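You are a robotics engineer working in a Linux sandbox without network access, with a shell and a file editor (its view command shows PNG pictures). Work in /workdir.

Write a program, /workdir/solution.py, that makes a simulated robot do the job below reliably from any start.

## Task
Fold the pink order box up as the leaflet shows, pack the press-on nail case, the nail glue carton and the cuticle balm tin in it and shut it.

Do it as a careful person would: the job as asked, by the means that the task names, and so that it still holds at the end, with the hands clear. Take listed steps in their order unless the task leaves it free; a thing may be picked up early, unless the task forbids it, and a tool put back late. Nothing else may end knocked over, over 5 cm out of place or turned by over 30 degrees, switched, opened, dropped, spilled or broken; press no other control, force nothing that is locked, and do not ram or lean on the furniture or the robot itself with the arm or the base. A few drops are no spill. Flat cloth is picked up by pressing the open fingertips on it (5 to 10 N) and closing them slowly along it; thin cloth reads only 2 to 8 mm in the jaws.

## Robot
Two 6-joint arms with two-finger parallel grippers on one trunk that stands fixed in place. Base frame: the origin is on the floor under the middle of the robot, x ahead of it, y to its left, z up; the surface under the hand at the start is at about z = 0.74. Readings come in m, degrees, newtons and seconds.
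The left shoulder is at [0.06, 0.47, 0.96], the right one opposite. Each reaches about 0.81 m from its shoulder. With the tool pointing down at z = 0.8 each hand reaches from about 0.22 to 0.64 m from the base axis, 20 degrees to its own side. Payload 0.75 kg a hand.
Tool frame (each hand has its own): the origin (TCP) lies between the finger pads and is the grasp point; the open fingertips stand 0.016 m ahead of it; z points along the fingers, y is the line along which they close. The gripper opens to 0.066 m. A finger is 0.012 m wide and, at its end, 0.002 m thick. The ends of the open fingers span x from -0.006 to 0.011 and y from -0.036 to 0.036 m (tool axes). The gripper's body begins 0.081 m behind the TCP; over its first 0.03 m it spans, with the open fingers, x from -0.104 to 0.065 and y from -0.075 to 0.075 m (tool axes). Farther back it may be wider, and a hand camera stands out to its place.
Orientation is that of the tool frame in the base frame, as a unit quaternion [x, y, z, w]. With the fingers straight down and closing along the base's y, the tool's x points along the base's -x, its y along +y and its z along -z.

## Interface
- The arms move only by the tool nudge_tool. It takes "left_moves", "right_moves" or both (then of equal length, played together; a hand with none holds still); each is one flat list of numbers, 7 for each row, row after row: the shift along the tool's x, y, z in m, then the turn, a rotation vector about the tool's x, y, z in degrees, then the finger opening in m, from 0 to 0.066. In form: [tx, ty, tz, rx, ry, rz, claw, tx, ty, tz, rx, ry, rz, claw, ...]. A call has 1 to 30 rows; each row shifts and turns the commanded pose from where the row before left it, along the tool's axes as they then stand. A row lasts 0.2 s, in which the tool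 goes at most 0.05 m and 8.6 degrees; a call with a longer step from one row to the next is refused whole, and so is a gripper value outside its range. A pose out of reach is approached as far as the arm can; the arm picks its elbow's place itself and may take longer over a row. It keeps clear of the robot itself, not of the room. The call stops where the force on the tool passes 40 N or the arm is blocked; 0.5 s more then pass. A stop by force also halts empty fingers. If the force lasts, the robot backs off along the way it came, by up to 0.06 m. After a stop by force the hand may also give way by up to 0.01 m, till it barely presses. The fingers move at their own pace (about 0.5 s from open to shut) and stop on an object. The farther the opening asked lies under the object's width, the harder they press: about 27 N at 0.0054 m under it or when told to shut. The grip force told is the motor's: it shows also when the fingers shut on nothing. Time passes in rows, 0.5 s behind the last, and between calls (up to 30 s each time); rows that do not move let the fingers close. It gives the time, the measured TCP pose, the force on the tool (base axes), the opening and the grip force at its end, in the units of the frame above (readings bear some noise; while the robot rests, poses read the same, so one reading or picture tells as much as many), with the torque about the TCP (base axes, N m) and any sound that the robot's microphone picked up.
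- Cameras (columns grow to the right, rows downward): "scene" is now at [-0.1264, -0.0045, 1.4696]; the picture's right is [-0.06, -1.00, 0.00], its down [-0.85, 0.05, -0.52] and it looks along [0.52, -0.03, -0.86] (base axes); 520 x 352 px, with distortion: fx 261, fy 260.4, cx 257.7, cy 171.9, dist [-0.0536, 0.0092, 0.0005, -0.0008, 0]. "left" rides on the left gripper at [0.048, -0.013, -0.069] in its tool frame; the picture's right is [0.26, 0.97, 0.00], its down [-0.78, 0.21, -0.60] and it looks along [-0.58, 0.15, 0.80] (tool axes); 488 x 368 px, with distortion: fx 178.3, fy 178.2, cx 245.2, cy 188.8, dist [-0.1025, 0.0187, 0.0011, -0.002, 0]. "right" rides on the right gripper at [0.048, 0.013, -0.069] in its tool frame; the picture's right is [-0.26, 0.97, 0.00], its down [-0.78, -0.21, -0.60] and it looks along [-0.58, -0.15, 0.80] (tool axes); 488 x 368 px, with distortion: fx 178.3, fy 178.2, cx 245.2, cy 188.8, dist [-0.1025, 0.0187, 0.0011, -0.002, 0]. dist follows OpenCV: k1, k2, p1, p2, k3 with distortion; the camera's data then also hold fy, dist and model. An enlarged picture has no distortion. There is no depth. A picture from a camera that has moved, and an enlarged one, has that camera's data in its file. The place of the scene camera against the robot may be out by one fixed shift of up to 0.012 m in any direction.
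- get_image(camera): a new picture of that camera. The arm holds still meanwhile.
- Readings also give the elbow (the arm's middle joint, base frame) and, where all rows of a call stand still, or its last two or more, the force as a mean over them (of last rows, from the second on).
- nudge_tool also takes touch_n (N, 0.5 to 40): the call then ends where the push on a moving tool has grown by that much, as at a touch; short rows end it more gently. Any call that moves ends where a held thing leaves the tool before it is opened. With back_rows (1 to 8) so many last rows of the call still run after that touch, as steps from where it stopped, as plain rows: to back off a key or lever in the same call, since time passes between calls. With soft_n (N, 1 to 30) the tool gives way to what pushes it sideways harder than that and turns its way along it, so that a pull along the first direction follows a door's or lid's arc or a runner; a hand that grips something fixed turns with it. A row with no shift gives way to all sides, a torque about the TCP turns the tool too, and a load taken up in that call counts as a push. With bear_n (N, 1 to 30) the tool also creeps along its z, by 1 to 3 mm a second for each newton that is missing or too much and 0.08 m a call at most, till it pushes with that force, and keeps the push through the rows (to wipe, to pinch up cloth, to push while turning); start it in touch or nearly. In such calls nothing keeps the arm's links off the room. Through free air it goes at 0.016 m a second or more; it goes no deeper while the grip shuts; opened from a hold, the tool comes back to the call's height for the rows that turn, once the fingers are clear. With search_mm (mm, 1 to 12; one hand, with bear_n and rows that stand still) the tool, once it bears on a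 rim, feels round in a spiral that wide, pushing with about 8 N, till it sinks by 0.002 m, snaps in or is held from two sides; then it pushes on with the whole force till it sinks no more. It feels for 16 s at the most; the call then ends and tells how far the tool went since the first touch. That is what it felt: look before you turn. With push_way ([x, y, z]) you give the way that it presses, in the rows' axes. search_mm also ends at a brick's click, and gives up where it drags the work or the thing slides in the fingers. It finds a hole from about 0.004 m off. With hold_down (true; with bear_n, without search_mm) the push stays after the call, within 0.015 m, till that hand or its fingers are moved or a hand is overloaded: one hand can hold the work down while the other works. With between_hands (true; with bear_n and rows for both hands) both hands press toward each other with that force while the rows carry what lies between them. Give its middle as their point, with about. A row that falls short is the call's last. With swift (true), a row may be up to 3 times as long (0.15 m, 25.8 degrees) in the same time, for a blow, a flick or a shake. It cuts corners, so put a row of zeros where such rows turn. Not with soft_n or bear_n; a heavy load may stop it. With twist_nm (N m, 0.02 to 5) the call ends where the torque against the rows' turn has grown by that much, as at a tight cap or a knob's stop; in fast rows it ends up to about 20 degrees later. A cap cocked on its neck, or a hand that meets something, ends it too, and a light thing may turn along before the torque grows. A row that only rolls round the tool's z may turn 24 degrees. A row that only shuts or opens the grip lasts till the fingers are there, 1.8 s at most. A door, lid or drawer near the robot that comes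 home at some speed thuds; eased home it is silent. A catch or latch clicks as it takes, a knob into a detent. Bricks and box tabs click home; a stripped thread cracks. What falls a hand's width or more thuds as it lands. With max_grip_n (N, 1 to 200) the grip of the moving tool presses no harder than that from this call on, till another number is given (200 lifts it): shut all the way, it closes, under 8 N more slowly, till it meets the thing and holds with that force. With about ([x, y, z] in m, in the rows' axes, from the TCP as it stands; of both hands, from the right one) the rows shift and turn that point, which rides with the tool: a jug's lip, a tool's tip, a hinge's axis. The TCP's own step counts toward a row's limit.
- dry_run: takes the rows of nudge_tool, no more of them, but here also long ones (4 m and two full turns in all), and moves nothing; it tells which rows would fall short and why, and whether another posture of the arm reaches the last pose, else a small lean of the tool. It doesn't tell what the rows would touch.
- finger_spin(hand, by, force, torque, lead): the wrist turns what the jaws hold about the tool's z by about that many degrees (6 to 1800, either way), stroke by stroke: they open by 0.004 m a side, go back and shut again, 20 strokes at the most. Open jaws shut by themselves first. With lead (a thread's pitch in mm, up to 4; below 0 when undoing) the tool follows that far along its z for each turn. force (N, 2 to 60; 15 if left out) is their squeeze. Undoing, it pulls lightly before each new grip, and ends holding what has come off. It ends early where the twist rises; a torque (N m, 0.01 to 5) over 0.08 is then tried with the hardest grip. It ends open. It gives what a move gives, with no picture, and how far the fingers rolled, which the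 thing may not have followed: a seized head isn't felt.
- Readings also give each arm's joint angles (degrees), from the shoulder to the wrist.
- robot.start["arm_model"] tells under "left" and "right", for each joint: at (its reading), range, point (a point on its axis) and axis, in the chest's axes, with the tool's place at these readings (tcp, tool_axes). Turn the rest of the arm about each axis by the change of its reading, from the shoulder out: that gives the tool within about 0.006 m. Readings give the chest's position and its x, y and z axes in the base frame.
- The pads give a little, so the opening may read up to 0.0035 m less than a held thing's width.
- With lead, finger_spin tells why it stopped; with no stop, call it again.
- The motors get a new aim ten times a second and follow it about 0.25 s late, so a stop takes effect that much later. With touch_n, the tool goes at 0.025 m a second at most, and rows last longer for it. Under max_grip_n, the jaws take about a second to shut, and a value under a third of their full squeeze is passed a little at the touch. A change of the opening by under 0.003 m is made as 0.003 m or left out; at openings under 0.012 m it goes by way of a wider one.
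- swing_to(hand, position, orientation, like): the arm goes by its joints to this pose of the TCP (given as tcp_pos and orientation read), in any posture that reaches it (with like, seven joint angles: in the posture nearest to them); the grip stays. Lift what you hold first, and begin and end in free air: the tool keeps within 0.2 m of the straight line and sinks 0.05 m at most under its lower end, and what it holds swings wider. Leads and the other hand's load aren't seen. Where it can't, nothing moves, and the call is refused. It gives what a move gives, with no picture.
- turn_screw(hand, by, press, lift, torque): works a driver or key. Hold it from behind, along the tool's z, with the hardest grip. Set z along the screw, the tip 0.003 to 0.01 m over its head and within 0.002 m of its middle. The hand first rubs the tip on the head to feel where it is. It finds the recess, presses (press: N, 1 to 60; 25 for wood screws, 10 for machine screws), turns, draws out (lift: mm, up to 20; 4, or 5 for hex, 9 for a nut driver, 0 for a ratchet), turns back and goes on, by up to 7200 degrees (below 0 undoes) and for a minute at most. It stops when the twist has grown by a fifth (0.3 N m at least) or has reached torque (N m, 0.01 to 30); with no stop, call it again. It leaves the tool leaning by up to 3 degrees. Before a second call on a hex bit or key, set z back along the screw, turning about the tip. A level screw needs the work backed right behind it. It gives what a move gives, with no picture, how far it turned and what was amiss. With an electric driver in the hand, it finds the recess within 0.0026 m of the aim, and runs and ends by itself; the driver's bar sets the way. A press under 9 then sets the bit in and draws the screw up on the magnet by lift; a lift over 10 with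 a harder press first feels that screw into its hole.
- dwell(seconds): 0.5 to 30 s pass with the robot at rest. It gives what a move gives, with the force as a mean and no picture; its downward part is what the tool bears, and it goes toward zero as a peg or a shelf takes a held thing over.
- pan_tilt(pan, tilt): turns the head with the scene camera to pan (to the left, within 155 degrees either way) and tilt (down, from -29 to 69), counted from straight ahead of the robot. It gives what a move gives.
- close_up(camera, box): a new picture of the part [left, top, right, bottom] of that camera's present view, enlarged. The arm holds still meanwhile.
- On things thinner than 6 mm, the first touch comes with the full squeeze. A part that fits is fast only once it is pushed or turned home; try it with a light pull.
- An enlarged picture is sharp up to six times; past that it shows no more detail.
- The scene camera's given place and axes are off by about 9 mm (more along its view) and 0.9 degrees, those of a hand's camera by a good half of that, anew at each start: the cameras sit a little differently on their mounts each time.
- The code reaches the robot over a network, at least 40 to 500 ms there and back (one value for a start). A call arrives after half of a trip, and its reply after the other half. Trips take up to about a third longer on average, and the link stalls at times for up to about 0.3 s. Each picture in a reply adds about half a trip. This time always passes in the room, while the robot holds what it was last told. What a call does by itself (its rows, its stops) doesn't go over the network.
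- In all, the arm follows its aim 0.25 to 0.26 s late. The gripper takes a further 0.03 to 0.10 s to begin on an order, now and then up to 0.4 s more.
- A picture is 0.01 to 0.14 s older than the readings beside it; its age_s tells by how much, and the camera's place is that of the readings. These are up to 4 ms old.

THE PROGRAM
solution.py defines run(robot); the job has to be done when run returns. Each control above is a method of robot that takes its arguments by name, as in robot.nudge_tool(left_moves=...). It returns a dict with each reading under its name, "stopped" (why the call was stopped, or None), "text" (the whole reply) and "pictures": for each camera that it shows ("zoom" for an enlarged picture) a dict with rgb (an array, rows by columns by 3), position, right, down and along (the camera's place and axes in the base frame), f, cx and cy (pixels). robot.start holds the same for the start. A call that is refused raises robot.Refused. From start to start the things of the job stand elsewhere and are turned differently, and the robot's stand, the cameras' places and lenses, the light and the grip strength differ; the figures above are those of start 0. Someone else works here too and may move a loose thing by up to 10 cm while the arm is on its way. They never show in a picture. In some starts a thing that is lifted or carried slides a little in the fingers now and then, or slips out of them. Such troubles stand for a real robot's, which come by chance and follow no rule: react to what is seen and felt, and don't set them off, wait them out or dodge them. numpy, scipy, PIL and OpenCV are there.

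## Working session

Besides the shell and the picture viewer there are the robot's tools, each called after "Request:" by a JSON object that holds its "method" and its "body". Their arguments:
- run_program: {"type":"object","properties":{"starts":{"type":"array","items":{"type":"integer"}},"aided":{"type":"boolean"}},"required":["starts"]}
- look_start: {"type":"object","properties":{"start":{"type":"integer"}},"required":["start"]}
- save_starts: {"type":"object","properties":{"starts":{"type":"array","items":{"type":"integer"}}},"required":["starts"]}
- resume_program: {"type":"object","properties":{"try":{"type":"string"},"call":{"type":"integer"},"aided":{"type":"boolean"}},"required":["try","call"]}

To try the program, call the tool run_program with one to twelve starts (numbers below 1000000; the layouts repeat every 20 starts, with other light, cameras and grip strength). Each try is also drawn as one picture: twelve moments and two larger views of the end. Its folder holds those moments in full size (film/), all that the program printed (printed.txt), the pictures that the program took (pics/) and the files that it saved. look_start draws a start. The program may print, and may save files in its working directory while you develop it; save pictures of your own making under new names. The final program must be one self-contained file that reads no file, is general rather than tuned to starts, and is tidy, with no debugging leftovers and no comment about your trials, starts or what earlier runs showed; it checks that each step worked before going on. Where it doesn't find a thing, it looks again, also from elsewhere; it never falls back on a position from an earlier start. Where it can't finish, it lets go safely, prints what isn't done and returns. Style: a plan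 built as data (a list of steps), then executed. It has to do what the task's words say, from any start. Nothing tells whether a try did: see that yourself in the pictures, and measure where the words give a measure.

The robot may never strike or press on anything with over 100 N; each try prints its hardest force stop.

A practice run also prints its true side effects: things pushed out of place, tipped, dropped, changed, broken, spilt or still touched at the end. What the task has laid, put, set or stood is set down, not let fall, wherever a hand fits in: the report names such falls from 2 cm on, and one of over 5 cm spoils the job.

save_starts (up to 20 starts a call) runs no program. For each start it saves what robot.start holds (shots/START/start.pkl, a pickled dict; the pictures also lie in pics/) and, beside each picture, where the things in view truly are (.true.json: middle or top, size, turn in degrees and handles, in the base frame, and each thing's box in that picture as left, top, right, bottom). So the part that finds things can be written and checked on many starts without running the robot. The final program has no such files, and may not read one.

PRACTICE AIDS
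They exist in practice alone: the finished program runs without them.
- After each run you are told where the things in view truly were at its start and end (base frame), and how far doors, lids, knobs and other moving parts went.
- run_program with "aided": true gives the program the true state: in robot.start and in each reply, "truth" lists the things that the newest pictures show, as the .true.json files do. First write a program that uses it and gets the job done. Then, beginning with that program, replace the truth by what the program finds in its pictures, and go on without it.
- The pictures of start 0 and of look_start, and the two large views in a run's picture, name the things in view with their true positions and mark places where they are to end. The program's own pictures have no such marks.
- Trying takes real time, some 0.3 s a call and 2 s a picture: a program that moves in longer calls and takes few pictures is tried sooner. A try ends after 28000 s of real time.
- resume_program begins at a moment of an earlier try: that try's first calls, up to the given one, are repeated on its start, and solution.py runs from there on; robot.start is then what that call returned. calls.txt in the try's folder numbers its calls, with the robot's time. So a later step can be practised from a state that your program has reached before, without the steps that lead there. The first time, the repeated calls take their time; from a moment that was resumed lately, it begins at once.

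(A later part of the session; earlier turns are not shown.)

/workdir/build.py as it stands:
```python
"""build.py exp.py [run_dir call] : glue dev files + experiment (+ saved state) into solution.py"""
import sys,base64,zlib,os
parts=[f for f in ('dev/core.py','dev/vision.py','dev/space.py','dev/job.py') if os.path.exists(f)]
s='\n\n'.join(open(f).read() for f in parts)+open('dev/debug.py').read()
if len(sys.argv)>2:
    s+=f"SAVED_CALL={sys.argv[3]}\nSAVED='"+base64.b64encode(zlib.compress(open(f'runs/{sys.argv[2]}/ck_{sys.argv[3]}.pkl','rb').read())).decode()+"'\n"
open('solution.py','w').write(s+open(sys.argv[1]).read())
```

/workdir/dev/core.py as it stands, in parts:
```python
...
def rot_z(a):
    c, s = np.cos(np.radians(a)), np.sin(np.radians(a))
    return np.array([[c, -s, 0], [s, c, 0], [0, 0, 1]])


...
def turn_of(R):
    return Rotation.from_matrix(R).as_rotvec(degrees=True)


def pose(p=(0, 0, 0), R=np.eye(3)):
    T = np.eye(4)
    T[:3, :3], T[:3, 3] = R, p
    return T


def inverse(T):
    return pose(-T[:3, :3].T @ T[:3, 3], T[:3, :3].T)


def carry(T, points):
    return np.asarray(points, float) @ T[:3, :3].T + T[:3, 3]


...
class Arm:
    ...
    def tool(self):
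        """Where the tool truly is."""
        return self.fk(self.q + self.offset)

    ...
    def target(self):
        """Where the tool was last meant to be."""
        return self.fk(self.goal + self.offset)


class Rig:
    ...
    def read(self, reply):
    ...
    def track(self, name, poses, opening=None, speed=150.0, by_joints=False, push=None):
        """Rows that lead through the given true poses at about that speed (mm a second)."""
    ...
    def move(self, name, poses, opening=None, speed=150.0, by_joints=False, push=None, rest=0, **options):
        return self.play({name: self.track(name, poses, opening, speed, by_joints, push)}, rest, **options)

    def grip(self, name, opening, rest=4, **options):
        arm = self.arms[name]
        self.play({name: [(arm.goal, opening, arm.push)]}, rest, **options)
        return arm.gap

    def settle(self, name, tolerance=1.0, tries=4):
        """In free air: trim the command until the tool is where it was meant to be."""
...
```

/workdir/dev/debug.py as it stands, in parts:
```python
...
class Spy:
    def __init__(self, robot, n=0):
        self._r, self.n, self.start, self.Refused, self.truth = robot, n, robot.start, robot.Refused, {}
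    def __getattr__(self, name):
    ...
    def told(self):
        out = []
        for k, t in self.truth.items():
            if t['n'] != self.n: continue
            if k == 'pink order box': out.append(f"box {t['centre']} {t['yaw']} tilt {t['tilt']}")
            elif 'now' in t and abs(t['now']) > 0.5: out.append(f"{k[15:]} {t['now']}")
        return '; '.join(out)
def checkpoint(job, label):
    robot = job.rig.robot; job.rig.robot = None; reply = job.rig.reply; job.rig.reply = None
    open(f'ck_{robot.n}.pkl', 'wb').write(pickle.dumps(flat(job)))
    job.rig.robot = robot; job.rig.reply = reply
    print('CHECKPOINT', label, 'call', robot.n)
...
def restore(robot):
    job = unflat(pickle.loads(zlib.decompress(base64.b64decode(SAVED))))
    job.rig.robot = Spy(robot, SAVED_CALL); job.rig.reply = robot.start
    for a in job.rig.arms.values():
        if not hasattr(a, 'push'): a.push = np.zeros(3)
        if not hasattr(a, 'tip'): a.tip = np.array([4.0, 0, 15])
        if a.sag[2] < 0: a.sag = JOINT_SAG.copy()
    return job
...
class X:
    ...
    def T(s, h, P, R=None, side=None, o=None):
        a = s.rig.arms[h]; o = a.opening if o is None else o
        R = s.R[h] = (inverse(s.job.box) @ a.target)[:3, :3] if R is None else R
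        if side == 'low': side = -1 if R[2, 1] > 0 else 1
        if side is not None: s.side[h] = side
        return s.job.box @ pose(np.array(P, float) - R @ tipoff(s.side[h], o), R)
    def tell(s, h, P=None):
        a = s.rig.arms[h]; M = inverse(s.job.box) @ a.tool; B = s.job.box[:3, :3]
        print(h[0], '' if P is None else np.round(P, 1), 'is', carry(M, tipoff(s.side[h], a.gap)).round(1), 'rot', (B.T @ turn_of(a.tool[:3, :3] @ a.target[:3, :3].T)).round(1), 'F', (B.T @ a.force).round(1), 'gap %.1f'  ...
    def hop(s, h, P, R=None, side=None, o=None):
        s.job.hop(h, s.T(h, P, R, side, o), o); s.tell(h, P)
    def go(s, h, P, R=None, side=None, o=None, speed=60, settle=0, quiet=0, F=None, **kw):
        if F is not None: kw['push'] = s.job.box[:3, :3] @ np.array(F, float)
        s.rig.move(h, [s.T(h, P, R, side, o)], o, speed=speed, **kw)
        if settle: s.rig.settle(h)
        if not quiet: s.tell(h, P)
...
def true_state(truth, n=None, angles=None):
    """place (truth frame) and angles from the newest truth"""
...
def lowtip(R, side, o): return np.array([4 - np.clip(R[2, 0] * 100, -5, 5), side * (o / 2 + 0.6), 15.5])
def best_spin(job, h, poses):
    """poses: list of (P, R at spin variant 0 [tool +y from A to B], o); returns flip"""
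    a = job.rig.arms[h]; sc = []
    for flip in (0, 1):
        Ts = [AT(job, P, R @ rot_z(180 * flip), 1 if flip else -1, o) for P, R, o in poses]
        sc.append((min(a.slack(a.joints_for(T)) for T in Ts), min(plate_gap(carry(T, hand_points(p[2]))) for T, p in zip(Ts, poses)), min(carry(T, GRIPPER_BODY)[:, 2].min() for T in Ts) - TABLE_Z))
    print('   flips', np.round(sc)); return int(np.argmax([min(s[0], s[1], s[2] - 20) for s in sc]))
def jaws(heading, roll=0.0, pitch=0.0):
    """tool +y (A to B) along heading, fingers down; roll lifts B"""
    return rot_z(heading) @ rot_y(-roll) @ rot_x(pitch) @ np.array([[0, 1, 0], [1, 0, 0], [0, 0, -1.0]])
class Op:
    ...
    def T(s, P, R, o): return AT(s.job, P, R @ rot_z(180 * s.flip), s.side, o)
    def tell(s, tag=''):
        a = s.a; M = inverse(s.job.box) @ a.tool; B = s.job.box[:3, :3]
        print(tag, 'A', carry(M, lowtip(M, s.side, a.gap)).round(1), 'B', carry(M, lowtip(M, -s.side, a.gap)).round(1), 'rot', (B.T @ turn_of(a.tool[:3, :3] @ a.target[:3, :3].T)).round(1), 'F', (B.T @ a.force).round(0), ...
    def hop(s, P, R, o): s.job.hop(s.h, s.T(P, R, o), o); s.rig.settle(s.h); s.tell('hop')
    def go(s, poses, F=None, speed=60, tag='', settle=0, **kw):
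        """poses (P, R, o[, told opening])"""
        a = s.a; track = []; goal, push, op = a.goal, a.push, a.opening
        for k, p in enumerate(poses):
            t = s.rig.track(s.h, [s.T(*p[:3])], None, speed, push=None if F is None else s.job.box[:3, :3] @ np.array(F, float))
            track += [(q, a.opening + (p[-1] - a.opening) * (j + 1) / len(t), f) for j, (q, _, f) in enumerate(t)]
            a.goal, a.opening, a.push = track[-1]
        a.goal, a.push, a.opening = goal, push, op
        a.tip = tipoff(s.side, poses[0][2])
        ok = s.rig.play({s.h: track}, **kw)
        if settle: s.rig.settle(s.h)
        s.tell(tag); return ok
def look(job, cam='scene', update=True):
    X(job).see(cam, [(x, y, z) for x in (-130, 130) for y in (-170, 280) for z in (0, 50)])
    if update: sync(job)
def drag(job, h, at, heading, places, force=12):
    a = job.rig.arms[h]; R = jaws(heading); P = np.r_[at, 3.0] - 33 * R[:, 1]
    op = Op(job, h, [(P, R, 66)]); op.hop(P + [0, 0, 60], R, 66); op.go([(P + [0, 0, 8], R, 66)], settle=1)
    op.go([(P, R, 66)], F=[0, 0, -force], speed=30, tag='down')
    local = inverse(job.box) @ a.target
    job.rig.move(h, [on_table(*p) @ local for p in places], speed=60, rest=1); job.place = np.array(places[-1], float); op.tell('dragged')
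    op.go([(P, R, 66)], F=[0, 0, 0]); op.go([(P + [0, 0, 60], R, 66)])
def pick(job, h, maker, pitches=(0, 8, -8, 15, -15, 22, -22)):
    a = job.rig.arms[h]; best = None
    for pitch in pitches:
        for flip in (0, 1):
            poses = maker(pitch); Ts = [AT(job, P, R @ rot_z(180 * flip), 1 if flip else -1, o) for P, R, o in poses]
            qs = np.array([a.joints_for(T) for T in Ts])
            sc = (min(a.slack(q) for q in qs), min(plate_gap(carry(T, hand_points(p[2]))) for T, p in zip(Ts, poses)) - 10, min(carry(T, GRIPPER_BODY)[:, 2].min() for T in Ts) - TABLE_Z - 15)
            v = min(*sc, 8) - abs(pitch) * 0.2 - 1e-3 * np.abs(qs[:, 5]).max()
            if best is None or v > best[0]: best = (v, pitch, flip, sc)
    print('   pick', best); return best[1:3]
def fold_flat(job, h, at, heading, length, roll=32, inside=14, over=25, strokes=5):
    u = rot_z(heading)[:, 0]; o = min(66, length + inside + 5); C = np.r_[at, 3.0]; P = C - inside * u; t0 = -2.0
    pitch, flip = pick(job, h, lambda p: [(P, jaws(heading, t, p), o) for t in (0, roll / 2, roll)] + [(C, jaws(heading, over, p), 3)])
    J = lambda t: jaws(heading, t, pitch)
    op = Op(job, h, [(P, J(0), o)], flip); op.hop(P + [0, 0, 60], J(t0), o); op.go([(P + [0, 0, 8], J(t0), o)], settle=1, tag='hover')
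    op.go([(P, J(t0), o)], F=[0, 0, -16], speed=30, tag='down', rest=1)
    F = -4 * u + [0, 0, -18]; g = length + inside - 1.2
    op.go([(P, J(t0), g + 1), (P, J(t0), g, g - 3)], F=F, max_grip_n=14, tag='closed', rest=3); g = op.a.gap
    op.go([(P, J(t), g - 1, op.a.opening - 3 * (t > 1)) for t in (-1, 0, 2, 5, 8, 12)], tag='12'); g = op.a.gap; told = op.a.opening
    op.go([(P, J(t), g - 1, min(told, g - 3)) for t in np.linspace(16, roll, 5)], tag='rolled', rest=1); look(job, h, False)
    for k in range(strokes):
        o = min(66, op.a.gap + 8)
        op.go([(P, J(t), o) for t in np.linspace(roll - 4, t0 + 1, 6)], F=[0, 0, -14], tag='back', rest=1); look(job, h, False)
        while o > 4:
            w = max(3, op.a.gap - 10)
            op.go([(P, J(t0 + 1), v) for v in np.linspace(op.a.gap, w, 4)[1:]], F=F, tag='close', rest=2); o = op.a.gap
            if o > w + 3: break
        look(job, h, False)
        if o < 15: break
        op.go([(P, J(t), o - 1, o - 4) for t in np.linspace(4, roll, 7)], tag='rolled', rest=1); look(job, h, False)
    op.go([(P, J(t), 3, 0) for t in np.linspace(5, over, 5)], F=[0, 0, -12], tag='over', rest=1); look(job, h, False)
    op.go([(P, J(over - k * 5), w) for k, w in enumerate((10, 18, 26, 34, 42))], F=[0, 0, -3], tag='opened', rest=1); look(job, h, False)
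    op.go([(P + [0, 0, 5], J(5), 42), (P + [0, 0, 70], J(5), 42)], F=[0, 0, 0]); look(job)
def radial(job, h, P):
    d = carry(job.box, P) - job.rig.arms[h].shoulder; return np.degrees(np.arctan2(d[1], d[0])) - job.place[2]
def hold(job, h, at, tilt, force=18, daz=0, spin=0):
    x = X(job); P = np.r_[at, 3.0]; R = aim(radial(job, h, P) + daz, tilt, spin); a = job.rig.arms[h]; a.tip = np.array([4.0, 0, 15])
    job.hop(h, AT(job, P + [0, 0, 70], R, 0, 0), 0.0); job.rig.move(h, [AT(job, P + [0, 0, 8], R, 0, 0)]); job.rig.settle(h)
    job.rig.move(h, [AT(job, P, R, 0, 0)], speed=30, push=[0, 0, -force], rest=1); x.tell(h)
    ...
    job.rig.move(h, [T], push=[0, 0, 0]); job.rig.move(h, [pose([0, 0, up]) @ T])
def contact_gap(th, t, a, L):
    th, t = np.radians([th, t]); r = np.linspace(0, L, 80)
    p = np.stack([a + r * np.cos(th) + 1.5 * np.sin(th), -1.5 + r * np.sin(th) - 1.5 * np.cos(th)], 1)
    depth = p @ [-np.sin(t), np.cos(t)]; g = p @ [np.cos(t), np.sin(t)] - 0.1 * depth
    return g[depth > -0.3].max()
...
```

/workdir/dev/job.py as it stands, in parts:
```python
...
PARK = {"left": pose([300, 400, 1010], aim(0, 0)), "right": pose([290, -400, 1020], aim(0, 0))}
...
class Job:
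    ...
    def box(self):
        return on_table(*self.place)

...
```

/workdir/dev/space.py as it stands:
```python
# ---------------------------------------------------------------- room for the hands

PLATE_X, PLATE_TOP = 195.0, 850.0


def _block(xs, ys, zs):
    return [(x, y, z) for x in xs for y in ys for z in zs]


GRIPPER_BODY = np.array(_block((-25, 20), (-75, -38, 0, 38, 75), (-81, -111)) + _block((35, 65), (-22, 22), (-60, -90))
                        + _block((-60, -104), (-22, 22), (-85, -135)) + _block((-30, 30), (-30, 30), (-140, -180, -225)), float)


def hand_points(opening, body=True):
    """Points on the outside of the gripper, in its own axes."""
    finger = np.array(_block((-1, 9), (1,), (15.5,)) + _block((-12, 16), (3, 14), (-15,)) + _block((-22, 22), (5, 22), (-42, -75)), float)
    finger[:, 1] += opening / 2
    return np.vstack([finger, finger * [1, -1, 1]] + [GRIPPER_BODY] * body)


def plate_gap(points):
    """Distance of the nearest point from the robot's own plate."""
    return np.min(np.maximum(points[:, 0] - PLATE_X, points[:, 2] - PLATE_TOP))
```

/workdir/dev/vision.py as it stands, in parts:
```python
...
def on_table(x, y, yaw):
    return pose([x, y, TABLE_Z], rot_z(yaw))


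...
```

```bash
cd /workdir
python3 - <<'E'
s=open('dev/debug.py').read()
s=s[:s.index('def fold_flat')]+s[s.index('def radial'):s.index('def contact_gap')]
s=s.replace("def drag(job","def drag_flat(job")
s=s.replace("""        print(tag, 'A', carry(M, lowtip(M, s.side, a.gap)).round(1), 'B', carry(M, lowtip(M, -s.side, a.gap)).round(1), 'rot', (B.T @ turn_of(a.tool[:3, :3] @ a.target[:3, :3].T)).round(1), 'F', (B.T @ a.force).round(0), 'gap %.1f' % a.gap)""",
"""        s.at = carry(M, lowtip(M, s.side, a.gap))
        if tag: print(' ', tag, s.at.round(1), 'err', (B.T @ (a.tool[:3, 3] - a.target[:3, 3])).round(1), 'F', (B.T @ a.force).round(0), 'gap %.1f' % a.gap)""")
s=s.replace("""        a = s.a; track = []; goal, push, op = a.goal, a.push, a.opening
        for k, p in enumerate(poses):
            t = s.rig.track(s.h, [s.T(*p[:3])], None, speed, push=None if F is None else s.job.box[:3, :3] @ np.array(F, float))
            track += [(q, a.opening + (p[-1] - a.opening) * (j + 1) / len(t), f)""","""        a = s.a; track = []; goal, push, op = a.goal, a.push, a.opening
        for k, p in enumerate(poses):
            f = p[3] if len(p) > 3 and np.ndim(p[3]) else F; told = p[-1] if np.ndim(p[-1]) == 0 else p[2]
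            t = s.rig.track(s.h, [s.T(*p[:3])], None, speed, push=None if f is None else s.job.box[:3, :3] @ np.array(f, float))
            track += [(q, a.opening + (told - a.opening) * (j + 1) / len(t), f)""")
s=s.replace("s.rig.settle(s.h); s.tell('hop')","s.rig.settle(s.h); s.tell()")
s=s.replace("    print('   flips', np.round(sc)); return","    return")
s=s.replace("print('   pick', best)","print('   pick', best[1:3], np.round(best[3]))")
s+='''
UP = np.array([0, 0, 1.0])
def cs(a): return np.cos(np.radians(a)), np.sin(np.radians(a))
def away(job, h): job.hop(h, PARK[h], 66.)
def carry_box(job, h, sx, places):
    heading = 90 - 90 * sx; lean = 90 - job.angles['left side' if sx < 0 else 'right side']
    mid = np.array([sx * (81.5 + 22 * np.tan(np.radians(lean))), 0, 23.0]); P = lambda o: mid - jaws(heading, -lean)[:, 1] * (o / 2 + 0.6)
    pitch, flip = pick(job, h, lambda p: [(P(36), jaws(heading, -lean, p), 36)]); R = jaws(heading, -lean, pitch)
    op = Op(job, h, [(P(36), R, 36)], flip); op.hop(P(36) + 60 * UP, R, 36); op.go([(P(36), R, 36)])
    job.rig.grip(h, 0, max_grip_n=200); op.tell('pinch')
    local = pose([0, 0, 3]) @ inverse(job.box) @ op.a.target
    job.rig.move(h, [on_table(*p) @ local for p in [job.place] + places], speed=60, rest=1); job.place = np.array(places[-1], float); job.rig.settle(h)
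    job.rig.grip(h, 36); op.go([(P(36) + 60 * UP, R, 36)])
def lift_and_sweep(job, h, name, at, heading, L, k, top, wait, tilt=25, pitches=(0, 8, -8, 15, -15, 22, -22), o=36, preload=10):
    u = rot_z(heading)[:, 0]; C = np.r_[at, 1.5]; r = L - 10
    rad = lambda th: u * cs(th)[0] + UP * cs(th)[1]; tan = lambda th: rad(th + 90)
    pitch, flip = pick(job, h, lambda p: [(P, jaws(heading + 180, tilt, p), o) for P in (C + (L + 12) * u, C + r * UP, C + r * rad(top))], pitches)
    R = jaws(heading + 180, tilt, pitch); out = C + (L + 9) * u - 1.5 * UP
    op = Op(job, h, [(out, R, o)], flip); op.hop(out + 60 * UP, R, o); op.go([(out + 8 * UP, R, o)], settle=1)
    for attempt in range(3):
        if job.angles[name] > 9: break
        op.go([(out, R, o)], F=-3 * UP, speed=30, rest=1, tag='table')
        op.go([(out - 8.4 * u, R, o, -1 * UP - 3 * u), (out - 8.4 * u, R, o, -preload * u - UP)], speed=30, rest=2, tag='edge')
        op.go([(C + (L + 0.6) * rad(th) - 1.2 * tan(th), R, o, -preload * rad(th) + min(th, 14 + 0.4 * (th - 14)) * k / L * tan(th)) for th in (2, 4, 7, 10, 14, 18, 22, 26, 30, 34, 38, 42)], rest=1, tag='lifted'); look(job, h, False)
        op.go([(C + (L + 0.6) * rad(th), R, o, -3 * rad(th)) for th in (34, 26, 18)] + [(C + (L + 10) * rad(15), R, o, 0 * UP), (out + 8 * UP, R, o, 0 * UP)], settle=1); look(job, h, False); job.angles = true_state(job.rig.robot.truth, job.rig.robot.n, job.angles)[1]
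    def tip(th):
        psi = min(tilt + 5.7, 90 - th); edge = C + L * rad(th) - 2 * tan(th); d = min(10, (edge[2] - 2) / max(cs(psi)[0], 0.1))
        return edge - d * rad(90 - psi)
    ths = np.linspace(job.angles[name], top, 26)
    op.go([(out + 2 * UP, R, o)] + [(tip(th), R, o, (8 + 0.4 * th) * k / r * tan(th) - np.interp(th, [20, 50], [4, 0]) * rad(th)) for th in ths], rest=2, tag='swept'); look(job, h, False)
    if wait: job.rig.read(job.rig.robot.dwell(seconds=wait)); op.tell('held'); look(job, h, False)
    op.go([(tip(th), R, o, 0 * UP) for th in np.arange(top - 10, 0.6 * top - 25, -10)]); op.go([(op.at + 10 * u + 60 * UP, R, o)])
def fold_ear(job, h, sx, sy, top=160, wait=10, pitches=(0, 8, -8, 15, -15, 22, -22), z=24):
    heading = 90 - 90 * sx; r = 36; C = np.array([sx * 81.5, sy * 63.2, z]); x, y = np.array([sx, 0, 0.]), np.array([0, sy, 0.])
    def way(th, R):
        c, s = cs(th); along, normal = c * y - s * x, s * y + c * x
        depth = (47 - z) / -R[2, 2]; pts = np.array([(4 + a * (5 + 0.31 * d), -(b * (1.4 + 0.31 * d) + 0.1 * d - 0.6), -d) for a in (-1, 1) for b in (0, 1) for d in (0, depth)]) - lowtip(R, -1, 0) * [1, 0, 0]
        P = C + r * along + normal * (1.5 + np.max(-(pts @ R.T) @ normal))
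        return P, R, float(np.clip(83 + np.interp(th, [60, 100], [12, 0]) - P @ x, 0, 66))
    pitch, flip = pick(job, h, lambda p: [way(th, jaws(heading, 0, p)) for th in (0, 90, top)], pitches); R = jaws(heading, 0, pitch)
    start = way(0, R)[0] + 18 * x
    op = Op(job, h, [(start, R, 0)], flip); op.hop(start + 55 * UP, R, 0); op.go([(start, R, 0)])
    op.go([way(th, R) for th in np.arange(0, 101, 8)], tag='100', max_grip_n=200); look(job, h, False)
    op.go([way(th, R) for th in np.linspace(105, top, 10)], tag='top', rest=2); look(job, h, False)
    if wait: job.rig.robot.dwell(seconds=wait)
    op.go([way(th, R) for th in np.linspace(top - 10, 75, 9)]); P, _, o = way(75, R); op.go([(P + 4 * y + 55 * UP, R, o)])
'''
open('dev/debug.py','w').write(s)
E
cat > e.py <<'E'
def run(robot):
    job=restore(robot)
    carry_box(job,'right',-1,[(325,-160,-142),(325,-150,-130)]); away(job,'right'); look(job)
    checkpoint(job,'carried')
    hold(job,'left',(10,-45),35)
    lift_and_sweep(job,'right','right side',(81.5,42),0,47.2,7,138,20)
    look(job,'right',False)
    checkpoint(job,'right side')
    fold_ear(job,'right',1,1,pitches=(-15,15)); look(job,'right',False)
    checkpoint(job,'ear')
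E
python3 build.py e.py 027_start5 149
```

```text
(no output)
```

Request:
{"method": "resume_program", "body": {"try": "027_start5", "call": 149, "aided": true}}

```text
start 5: the program ran to its end; ended at 448 s after 71 calls; force stops 3, the hardest at 45 N; side effects: none; picture: runs/028_start5/film.png
truly, at the start (base frame, m): pink order box middle [0.327, -0.139, 0.741], turned -146.0 degrees; press-on nail case middle [0.509, -0.004, 0.756], turned -132.0 degrees; pink order box inside top [0.328, -0.14, 0.743], turned -146.0 degrees; nail glue carton middle [0.45, 0.05, 0.756], turned -132.0 degrees; cuticle balm tin middle [0.394, 0.1, 0.756], turned -132.0 degrees; pink order box left front ear middle [0.362, -0.003, 0.741], turned to -0.0 degrees (shut 90.0, open 0.0); order board middle [0.45, 0.05, 0.744], turned -132.0 degrees; pink order box back wall middle [0.378, -0.214, 0.741], turned to -0.0 degrees (shut 90.0, open 0.0); pink order box right side middle [0.24, -0.198, 0.741], turned to -0.0 degrees (shut 90.0, open 0.0); pink order box front wall middle [0.276, -0.064, 0.741], turned to -0.0 degrees (shut 90.0, open 0.0); pink order box inner wall middle [0.246, -0.02, 0.741], turned to 0.0 degrees (shut 90.0, open 0.0); pink order box left side middle [0.414, -0.08, 0.741], turned to -0.0 degrees (shut 90.0, open 0.0); pink order box wall top middle [0.261, -0.042, 0.741], turned to -0.0 degrees (shut 90.0, open 0.0); pink order box right back ear middle [0.29, -0.272, 0.741], turned to 0.0 degrees (shut 90.0, open 0.0); pink order box right front ear middle [0.188, -0.121, 0.741], turned to -0.0 degrees (shut 90.0, open 0.0); pink order box left back ear middle [0.464, -0.154, 0.741], turned to 0.0 degrees (shut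 90.0, open 0.0)
truly, at the end (base frame, m): pink order box middle [0.335, -0.144, 0.742], turned -129.0 degrees; press-on nail case middle [0.509, -0.004, 0.756], turned -132.0 degrees; pink order box inside top [0.337, -0.145, 0.743], turned -129.0 degrees; nail glue carton middle [0.45, 0.05, 0.756], turned -132.0 degrees; cuticle balm tin middle [0.394, 0.1, 0.756], turned -132.0 degrees; pink order box front wall middle [0.265, -0.088, 0.742], turned to 0.1 degrees (shut 90.0, open 0.0); pink order box wall top middle [0.244, -0.071, 0.742], turned to -0.0 degrees (shut 90.0, open 0.0); pink order box right back ear middle [0.34, -0.282, 0.742], turned to 0.0 degrees (shut 90.0, open 0.0); pink order box inner wall middle [0.223, -0.055, 0.742], turned to -0.0 degrees (shut 90.0, open 0.0); pink order box right front ear middle [0.198, -0.169, 0.742], turned to 0.2 degrees (shut 90.0, open 0.0); pink order box right side middle [0.27, -0.226, 0.742], turned to -0.0 degrees (shut 90.0, open 0.0); pink order box left front ear middle [0.318, -0.018, 0.764], turned to -1.2 degrees (shut 90.0, open 0.0); pink order box left side middle [0.39, -0.076, 0.765], turned to 76.6 degrees (shut 90.0, open 0.0); pink order box back wall middle [0.406, -0.201, 0.742], turned to -0.0 degrees (shut 90.0, open 0.0); pink order box right lid wing middle [0.416, -0.329, 0.742], turned to 0.0 degrees (shut 90.0, open 0.0); pink order box lid middle [0.472, -0.254, 0.742], turned to 0.0 degrees (shut 90.0, open 0.0)
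truly, parts that move: pink order box left front ear turns from 90 (shut) to 0 (open) degrees: -0 at the start, -1.2 to -0 on the way, -1.2 at the end; pink order box back wall turns from 90 (shut) to 0 (open) degrees: -0 at the start, -0.2 to -0 on the way, -0 at the end; pink order box right side turns from 90 (shut) to 0 (open) degrees: -0 at the start, -0 to 0.1 on the way, -0 at the end; pink order box front wall turns from 90 (shut) to 0 (open) degrees: -0 at the start, -0 to 0.1 on the way, 0.1 at the end; pink order box inner wall turns from 90 (shut) to 0 (open) degrees: 0 at the start, 0 to 0 on the way, -0 at the end; pink order box left side turns from 90 (shut) to 0 (open) degrees: -0 at the start, -0 to 77.9 on the way, 76.6 at the end; pink order box wall top turns from 90 (shut) to 0 (open) degrees: -0 at the start, -0 to -0 on the way, -0 at the end; pink order box right back ear turns from 90 (shut) to 0 (open) degrees: 0 at the start, 0 to 0 on the way, 0 at the end
46.2  38.7] err [-10.5   3.9   6.5] F [ 2. -1. -6.] gap 35.9
   SEE 180 right box [0.332, -0.148, 0.742] -129.0 tilt 0; left back ear -1.2; left side 76.6; left front ear -1.2
   SEE 184 right box [0.332, -0.148, 0.742] -129.0 tilt 0; left back ear -1.2; left side 76.6; left front ear -1.2
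  table [138.   43.4   1.6] err [0.2 1.5 1.7] F [12.  0. 23.] gap 36.3
   # 186 ['stopped in row 4 (right hand): the force on the tool passed its limit at 42 N (the readings are from after the stop); the commanded pose is now the measured one']
  edge [136.9  43.6   1.9] err [0. 0. 0.] F [-1. -1.  1.] gap 35.9
  lifted [109.8  45.6  35.7] err [-7.7  3.9  3.1] F [ 1. -0. -6.] gap 35.9
   SEE 188 right box [0.333, -0.148, 0.742] -129.0 tilt 0; left back ear -1.2; left side 76.6; left front ear -1.2
   SEE 193 right box [0.333, -0.148, 0.742] -129.0 tilt 0; left back ear -1.2; left side 76.6; left front ear -1.2
  table [138.4  42.5   1.7] err [0.8 0.5 1.7] F [12. -2. 19.] gap 35.7
   # 195 ['stopped in row 4 (right hand): the force on the tool passed its limit at 40 N (the readings are from after the stop); the commanded pose is now the measured one']
  edge [135.8  43.5   2.2] err [0. 0. 0.] F [-2.  1.  0.] gap 35.9
  lifted [112.   44.3  34.6] err [-5.3  2.2  2.2] F [ 2.  0. -4.] gap 35.9
   SEE 197 right box [0.334, -0.147, 0.742] -129.0 tilt 0; left back ear -1.2; left side 76.6; left front ear -1.2
   SEE 201 right box [0.334, -0.147, 0.742] -129.0 tilt 0; left back ear -1.2; left side 76.6; left front ear -1.2
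  swept [53.9 45.3 24.9] err [-1.1  3.1 -2.9] F [ 4. -1.  4.] gap 35.9
   SEE 203 right box [0.335, -0.144, 0.742] -129.0 tilt 0; left side 76.6; left front ear -1.2
  held [52.1 46.  24.3] err [-3.   3.8 -3.5] F [ 1. -1.  2.] gap 35.9
   SEE 205 right box [0.335, -0.144, 0.742] -129.0 tilt 0; left back ear -1.2; left side 76.6; left front ear -1.2
   SEE 208 right box [0.335, -0.144, 0.742] -129.0 tilt 0; left back ear -1.2; left side 76.6; left front ear -1.2
CHECKPOINT right side call 208
   pick (-15, 1) [28. 47. 79.]
  100 [44.7 72.3 23.9] err [ 0.7  1.1 -0. ] F [ 6. -1.  3.] gap 40.9
   SEE 214 right box [0.335, -0.144, 0.742] -129.0 tilt 0; left side 76.6; left front ear -1.2
  top [64.5 32.4 23.1] err [ 0.5  1.1 -0.9] F [-7.  1. -4.] gap 19.1
   SEE 216 right box [0.335, -0.144, 0.742] -129.0 tilt 0; left side 76.6; left front ear -1.2
   SEE 220 right box [0.335, -0.144, 0.742] -129.0 tilt 0; left side 76.6; left front ear -1.2
CHECKPOINT ear call 220
```

```bash
cd /workdir; head -18 runs/028_start5/printed.txt | cut -c1-220; ls runs/028_start5/pics | grep png | tr '\n' ' '
```

```text
   pick (0, 1) [ 20. 152.  77.]
  pinch [-83.9  -0.1  22.2] err [ 0.8  0.  -1.1] F [-0.  0.  4.] gap 1.8
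   SEE 163 scene box [0.331, -0.149, 0.742] -130.0 tilt 0; left back ear -1.2; left side 76.6
   moved [-0.7 -1.5] -0.4 now [ 324.3 -148.5 -130.4]
CHECKPOINT carried call 163
l  is [ 10.6 -42.8   5.5] rot [-0.5  0.6 -0.2] F [ 0.7  0.2 22.1] gap 0.0
   pick (22, 0) [15.  7. 35.]
  table [138.5  42.1   1.6] err [0.9 0.3 1.6] F [11. -2. 20.] gap 35.9
   # 178 ['stopped in row 3 (right hand): the force on the tool passed its limit at 45 N (the readings are from after the stop); the commanded pose is now the measured one']
  edge [138.4  42.    1.9] err [0. 0. 0.] F [ 2. -0.  5.] gap 36.3
  lifted [106.6  46.2  38.7] err [-10.5   3.9   6.5] F [ 2. -1. -6.] gap 35.9
   SEE 180 right box [0.332, -0.148, 0.742] -129.0 tilt 0; left back ear -1.2; left side 76.6; left front ear -1.2
   SEE 184 right box [0.332, -0.148, 0.742] -129.0 tilt 0; left back ear -1.2; left side 76.6; left front ear -1.2
  table [138.   43.4   1.6] err [0.2 1.5 1.7] F [12.  0. 23.] gap 36.3
   # 186 ['stopped in row 4 (right hand): the force on the tool passed its limit at 42 N (the readings are from after the stop); the commanded pose is now the measured one']
  edge [136.9  43.6   1.9] err [0. 0. 0.] F [-1. -1.  1.] gap 35.9
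  lifted [109.8  45.6  35.7] err [-7.7  3.9  3.1] F [ 1. -0. -6.] gap 35.9
   SEE 188 right box [0.333, -0.148, 0.742] -129.0 tilt 0; left back ear -1.2; left side 76.6; left front ear -1.2
187_zoom.png 203_zoom.png 222_right.png 226_right.png 230_right.png 235_right.png 240_right.png 244_right.png 246_right.png 249_right.png 252_right.png 258_right.png 260_right.png 265_right.png 
```

View /workdir/runs/028_start5/film.png

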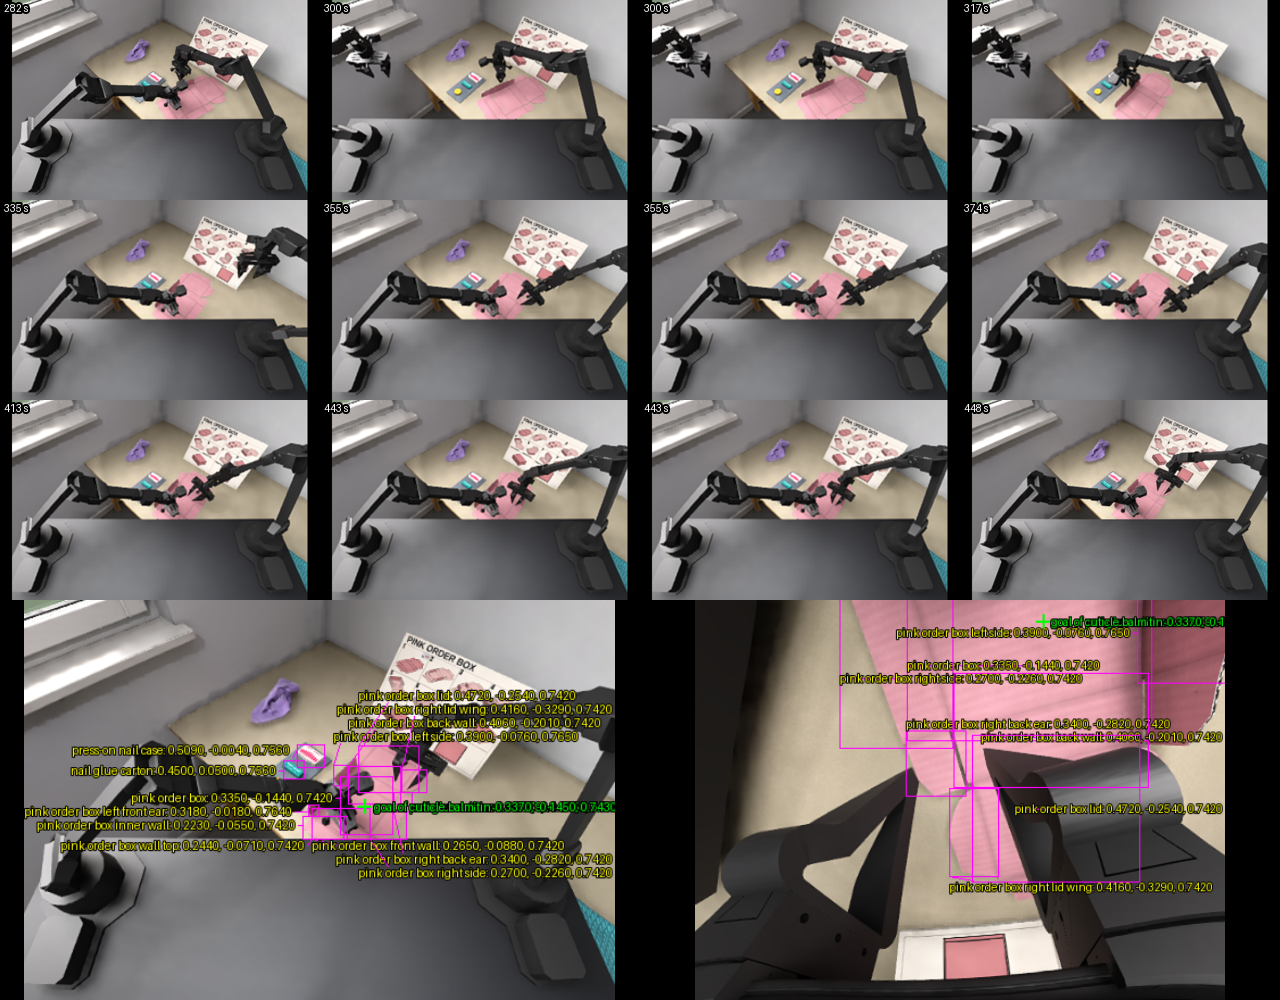

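```bash
cd /workdir
python3 - <<'E'
s=open('dev/debug.py').read()
a=s.index('def lift_and_sweep'); b=s.index('def fold_ear')
s=s[:a]+'''def peek(job, h):
    look(job, h, False); job.angles = true_state(job.rig.robot.truth, job.rig.robot.n, job.angles)[1]
def lift_and_sweep(job, h, name, at, heading, L, k, top, wait, tilt=10, pitches=(0, 8, -8, 15, -15, 22, -22), preload=9):
    u = rot_z(heading)[:, 0]; C = np.r_[at, 1.5]; r = L - 10
    rad = lambda th: u * cs(th)[0] + UP * cs(th)[1]; tan = lambda th: rad(th + 90)
    pitch, flip = pick(job, h, lambda p: [(P, jaws(heading + 180, t, p), o) for P, t, o in ((C + (L + 8) * u, 2.4, 66), (C + r * UP, tilt, 40), (C + r * rad(top), tilt, 36))], pitches)
    J = lambda t: jaws(heading + 180, t, pitch); R = J(2.4); out = C + (L + 5.6) * u - 1.3 * UP
    op = Op(job, h, [(out, R, 66)], flip); op.hop(out + 60 * UP, R, 66)
    for attempt in range(4):
        op.go([(out + 8 * UP, R, 66)], settle=1)
        op.go([(out, R, 66)], F=-6 * UP, speed=30, rest=1, tag='down'); dz = (op.at - out)[2] * UP
        if job.angles[name] > 4: break
        op.go([(out - 5 * u + dz, R, 58, -preload * u - 2 * UP)], speed=30, rest=3, tag='edge', max_grip_n=200)
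        op.go([(C + dz + (L + 0.6) * rad(th) - 1.2 * tan(th), R, 58, -preload * rad(th / 2) + min(th, 14 + 0.4 * (th - 14)) * k / L * tan(th)) for th in (2, 4, 7, 10, 14, 18, 22, 26, 30, 34)], rest=1, tag='lifted'); peek(job, h)
        op.go([(C + dz + (L + 0.6) * rad(th), R, 58, -3 * rad(th)) for th in (26, 18)] + [(C + dz + (L + 6) * rad(15), R, 66, 0 * UP)]); peek(job, h)
    def way(th):
        t = np.interp(th, [20, 70], [2.4, tilt]); psi = min(t + 5.7, 90 - th); edge = C + L * rad(th) - 2 * tan(th); d = min(10, (edge[2] - 1.5) / max(cs(psi)[0], 0.1))
        return edge - d * rad(90 - psi) + dz, J(t), float(np.interp(th, [45, 90], [58, 36]))
    force = lambda th: (8 + 0.4 * th) * k / np.interp(th, [60, 85], [L, r]) * tan(th) - np.interp(th, [30, 60], [7, 0]) * rad(th)
    th0 = job.angles[name]
    op.go([(*way(th0), -7 * u)], rest=2, tag='under', speed=30)
    op.go([(*way(th), force(th)) for th in np.linspace(th0 + 4, top, 26)], rest=2, tag='swept'); peek(job, h)
    if wait: job.rig.read(job.rig.robot.dwell(seconds=wait)); op.tell('held'); peek(job, h)
    op.go([(*way(th)[:2], 36, 0 * UP) for th in np.arange(top - 10, 0.6 * top - 25, -10)]); op.go([(op.at + 10 * u + 60 * UP, J(tilt), 36)]); peek(job, h)
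'''+s[b:]
s=s.replace("""            elif 'now' in t and abs(t['now']) > 0.5: out.append(f"{k[15:]} {t['now']}")""","""            elif 'now' in t and abs(t['now'] - self.said.get(k, 0)) > 0.5: out.append(f"{k[15:]} {t['now']}"); self.said[k] = t['now']""")
s=s.replace("""            if k == 'pink order box': out.append(f"box {t['centre']} {t['yaw']} tilt {t['tilt']}")""","""            if k == 'pink order box':
                v = f"box {t['centre']} {t['yaw']} tilt {t['tilt']}"
                if v != self.said.get(k): out.append(v); self.said[k] = v""")
s=s.replace("robot.start, robot.Refused, {}","robot.start, robot.Refused, {}; self.said = {}")
open('dev/debug.py','w').write(s)
E
cat > e.py <<'E'
def run(robot):
    job=restore(robot)
    hold(job,'left',(10,-45),35)
    lift_and_sweep(job,'right','right side',(81.5,42),0,47.2,7,138,20)
    checkpoint(job,'right side')
    if job.angles['right side']<60: return
    fold_ear(job,'right',1,1,pitches=(-15,15)); peek(job,'right')
    checkpoint(job,'ear')
E
python3 build.py e.py 028_start5 163
```

```text
(no output)
```

Request:
{"method": "resume_program", "body": {"try": "028_start5", "call": 163, "aided": true}}

```text
start 5: the program ran to its end; ended at 422 s after 39 calls; force stops 0; side effects: order box is still touched; order box right back ear is still touched; picture: runs/029_start5/film.png
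truly, at the start (base frame, m): pink order box middle [0.327, -0.139, 0.741], turned -146.0 degrees; press-on nail case middle [0.509, -0.004, 0.756], turned -132.0 degrees; pink order box inside top [0.328, -0.14, 0.743], turned -146.0 degrees; nail glue carton middle [0.45, 0.05, 0.756], turned -132.0 degrees; cuticle balm tin middle [0.394, 0.1, 0.756], turned -132.0 degrees; pink order box left front ear middle [0.362, -0.003, 0.741], turned to -0.0 degrees (shut 90.0, open 0.0); order board middle [0.45, 0.05, 0.744], turned -132.0 degrees; pink order box back wall middle [0.378, -0.214, 0.741], turned to -0.0 degrees (shut 90.0, open 0.0); pink order box right side middle [0.24, -0.198, 0.741], turned to -0.0 degrees (shut 90.0, open 0.0); pink order box front wall middle [0.276, -0.064, 0.741], turned to -0.0 degrees (shut 90.0, open 0.0); pink order box inner wall middle [0.246, -0.02, 0.741], turned to 0.0 degrees (shut 90.0, open 0.0); pink order box left side middle [0.414, -0.08, 0.741], turned to -0.0 degrees (shut 90.0, open 0.0); pink order box wall top middle [0.261, -0.042, 0.741], turned to -0.0 degrees (shut 90.0, open 0.0); pink order box right back ear middle [0.29, -0.272, 0.741], turned to 0.0 degrees (shut 90.0, open 0.0); pink order box right front ear middle [0.188, -0.121, 0.741], turned to -0.0 degrees (shut 90.0, open 0.0); pink order box left back ear middle [0.464, -0.154, 0.741], turned to 0.0 degrees (shut 90.0, open 0.0)
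truly, at the end (base frame, m): pink order box middle [0.331, -0.14, 0.771], turned -119.0 degrees; press-on nail case middle [0.509, -0.004, 0.756], turned -132.0 degrees; pink order box inside top [0.332, -0.141, 0.772], turned -119.0 degrees; nail glue carton middle [0.45, 0.05, 0.756], turned -132.0 degrees; cuticle balm tin middle [0.394, 0.1, 0.756], turned -132.0 degrees; pink order box right back ear middle [0.371, -0.24, 0.817], turned to 8.8 degrees (shut 90.0, open 0.0); pink order box front wall middle [0.252, -0.098, 0.755], turned to 2.3 degrees (shut 90.0, open 0.0); pink order box right side middle [0.291, -0.201, 0.802], turned to 104.2 degrees (shut 90.0, open 0.0); pink order box wall top middle [0.229, -0.086, 0.751], turned to 4.6 degrees (shut 90.0, open 0.0); pink order box right front ear middle [0.211, -0.159, 0.785], turned to -1.3 degrees (shut 90.0, open 0.0); pink order box right lid wing middle [0.439, -0.306, 0.81], turned to 0.0 degrees (shut 90.0, open 0.0); pink order box left side middle [0.371, -0.061, 0.783], turned to 76.5 degrees (shut 90.0, open 0.0); pink order box back wall middle [0.409, -0.183, 0.786], turned to -2.6 degrees (shut 90.0, open 0.0); pink order box inner wall middle [0.206, -0.073, 0.751], turned to 3.4 degrees (shut 90.0, open 0.0); pink order box left front ear middle [0.291, -0.018, 0.765], turned to -1.1 degrees (shut 90.0, open 0.0); pink order box lid middle [0.483, -0.223, 0.798], turned to -0.4 degrees (shut 90.0, open 0.0)
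truly, parts that move: pink order box left front ear turns from 90 (shut) to 0 (open) degrees: -0 at the start, -1.2 to -0 on the way, -1.1 at the end; pink order box back wall turns from 90 (shut) to 0 (open) degrees: -0 at the start, -6.5 to -0 on the way, -2.6 at the end; pink order box right side turns from 90 (shut) to 0 (open) degrees: -0 at the start, -0 to 139.4 on the way, 104.2 at the end; pink order box front wall turns from 90 (shut) to 0 (open) degrees: -0 at the start, -0 to 2.3 on the way, 2.3 at the end; pink order box inner wall turns from 90 (shut) to 0 (open) degrees: 0 at the start, 0 to 3.4 on the way, 3.4 at the end; pink order box left side turns from 90 (shut) to 0 (open) degrees: -0 at the start, -0 to 77.8 on the way, 76.5 at the end; pink order box wall top turns from 90 (shut) to 0 (open) degrees: -0 at the start, -0 to 4.6 on the way, 4.6 at the end; pink order box right back ear turns from 90 (shut) to 0 (open) degrees: 0 at the start, -10.1 to 14.4 on the way, 8.8 at the end
l  is [ 10.5 -43.7   5.2] rot [-0.8  0.8 -0.1] F [-4.4 -7.5 26.3] gap 0.0
   pick (0, 0) [13. 20. 62.]
  down [134.3  41.7   0.7] err [ 0.5 -0.6  0.4] F [ 4. -0. 19.] gap 64.9
  edge [126.8  44.    0.9] err [-3.2  2.3  0.4] F [16.  1.  3.] gap 59.6
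  lifted [108.5  44.4  31.8] err [-12.6   3.3   5.1] F [ 0.  0. -5.] gap 57.7
   SEE 178 right box [0.335, -0.147, 0.741] -128.0 tilt 0; right side 12.2; left front ear -1.2; left side 76.6
   SEE 180 right left back ear -1.2
  down [134.8  42.2   0.5] err [1.  0.4 0.3] F [ 2.  1. 19.] gap 65.1
  under [121.5  42.9   2.2] err [-5.6  1.3  1.1] F [13.  0.  3.] gap 59.1
  swept [46.1 40.5 29.8] err [-8.6 -0.9  2.2] F [ 8. -0.  8.] gap 36.3
   SEE 186 right box [0.336, -0.146, 0.741] -127.0 tilt 0; right side 138.1; right back ear -7.2; right front ear -7.2
  held [45.1 41.  29. ] err [-9.7 -0.4  1.4] F [ 3. -0.  6.] gap 36.6
   SEE 188 right right side 139.4; right back ear -10.1; right front ear -10.2
   SEE 191 right right side 83.0; right back ear -1.0; right front ear -1.0
CHECKPOINT right side call 191
   pick (-15, 1) [28. 47. 79.]
  100 [55.1 98.9 21.9] err [ 9.9 26.3 -1.7] F [14. 10.  8.] gap 38.6
   SEE 196 right box [0.336, -0.146, 0.743] -127.0 tilt 2; front wall 1.7; right side 129.2; right back ear 9.7; right front ear -2.0; back wall -6.5; lid 4.8
   # 197 ['stopped in row 9 (right hand): the arm was blocked (hand on something outside); the commanded pose is now the measured one']
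  top [63.7 95.3 23.6] err [0. 0. 0.] F [ 6. -2.  3.] gap 22.3
   SEE 198 right box [0.333, -0.146, 0.743] -128.0 tilt 1; front wall 1.1; right side 116.2; right back ear 10.3; right front ear -1.4; back wall -3.9; lid 2.9
   SEE 202 right box [0.33, -0.14, 0.77] -120.0 tilt 13; front wall 2.3; right side 104.4; wall top 4.3; right back ear 8.1; inner wall 3.4; back wall -2.6; lid -0.3
CHECKPOINT ear call 202
```

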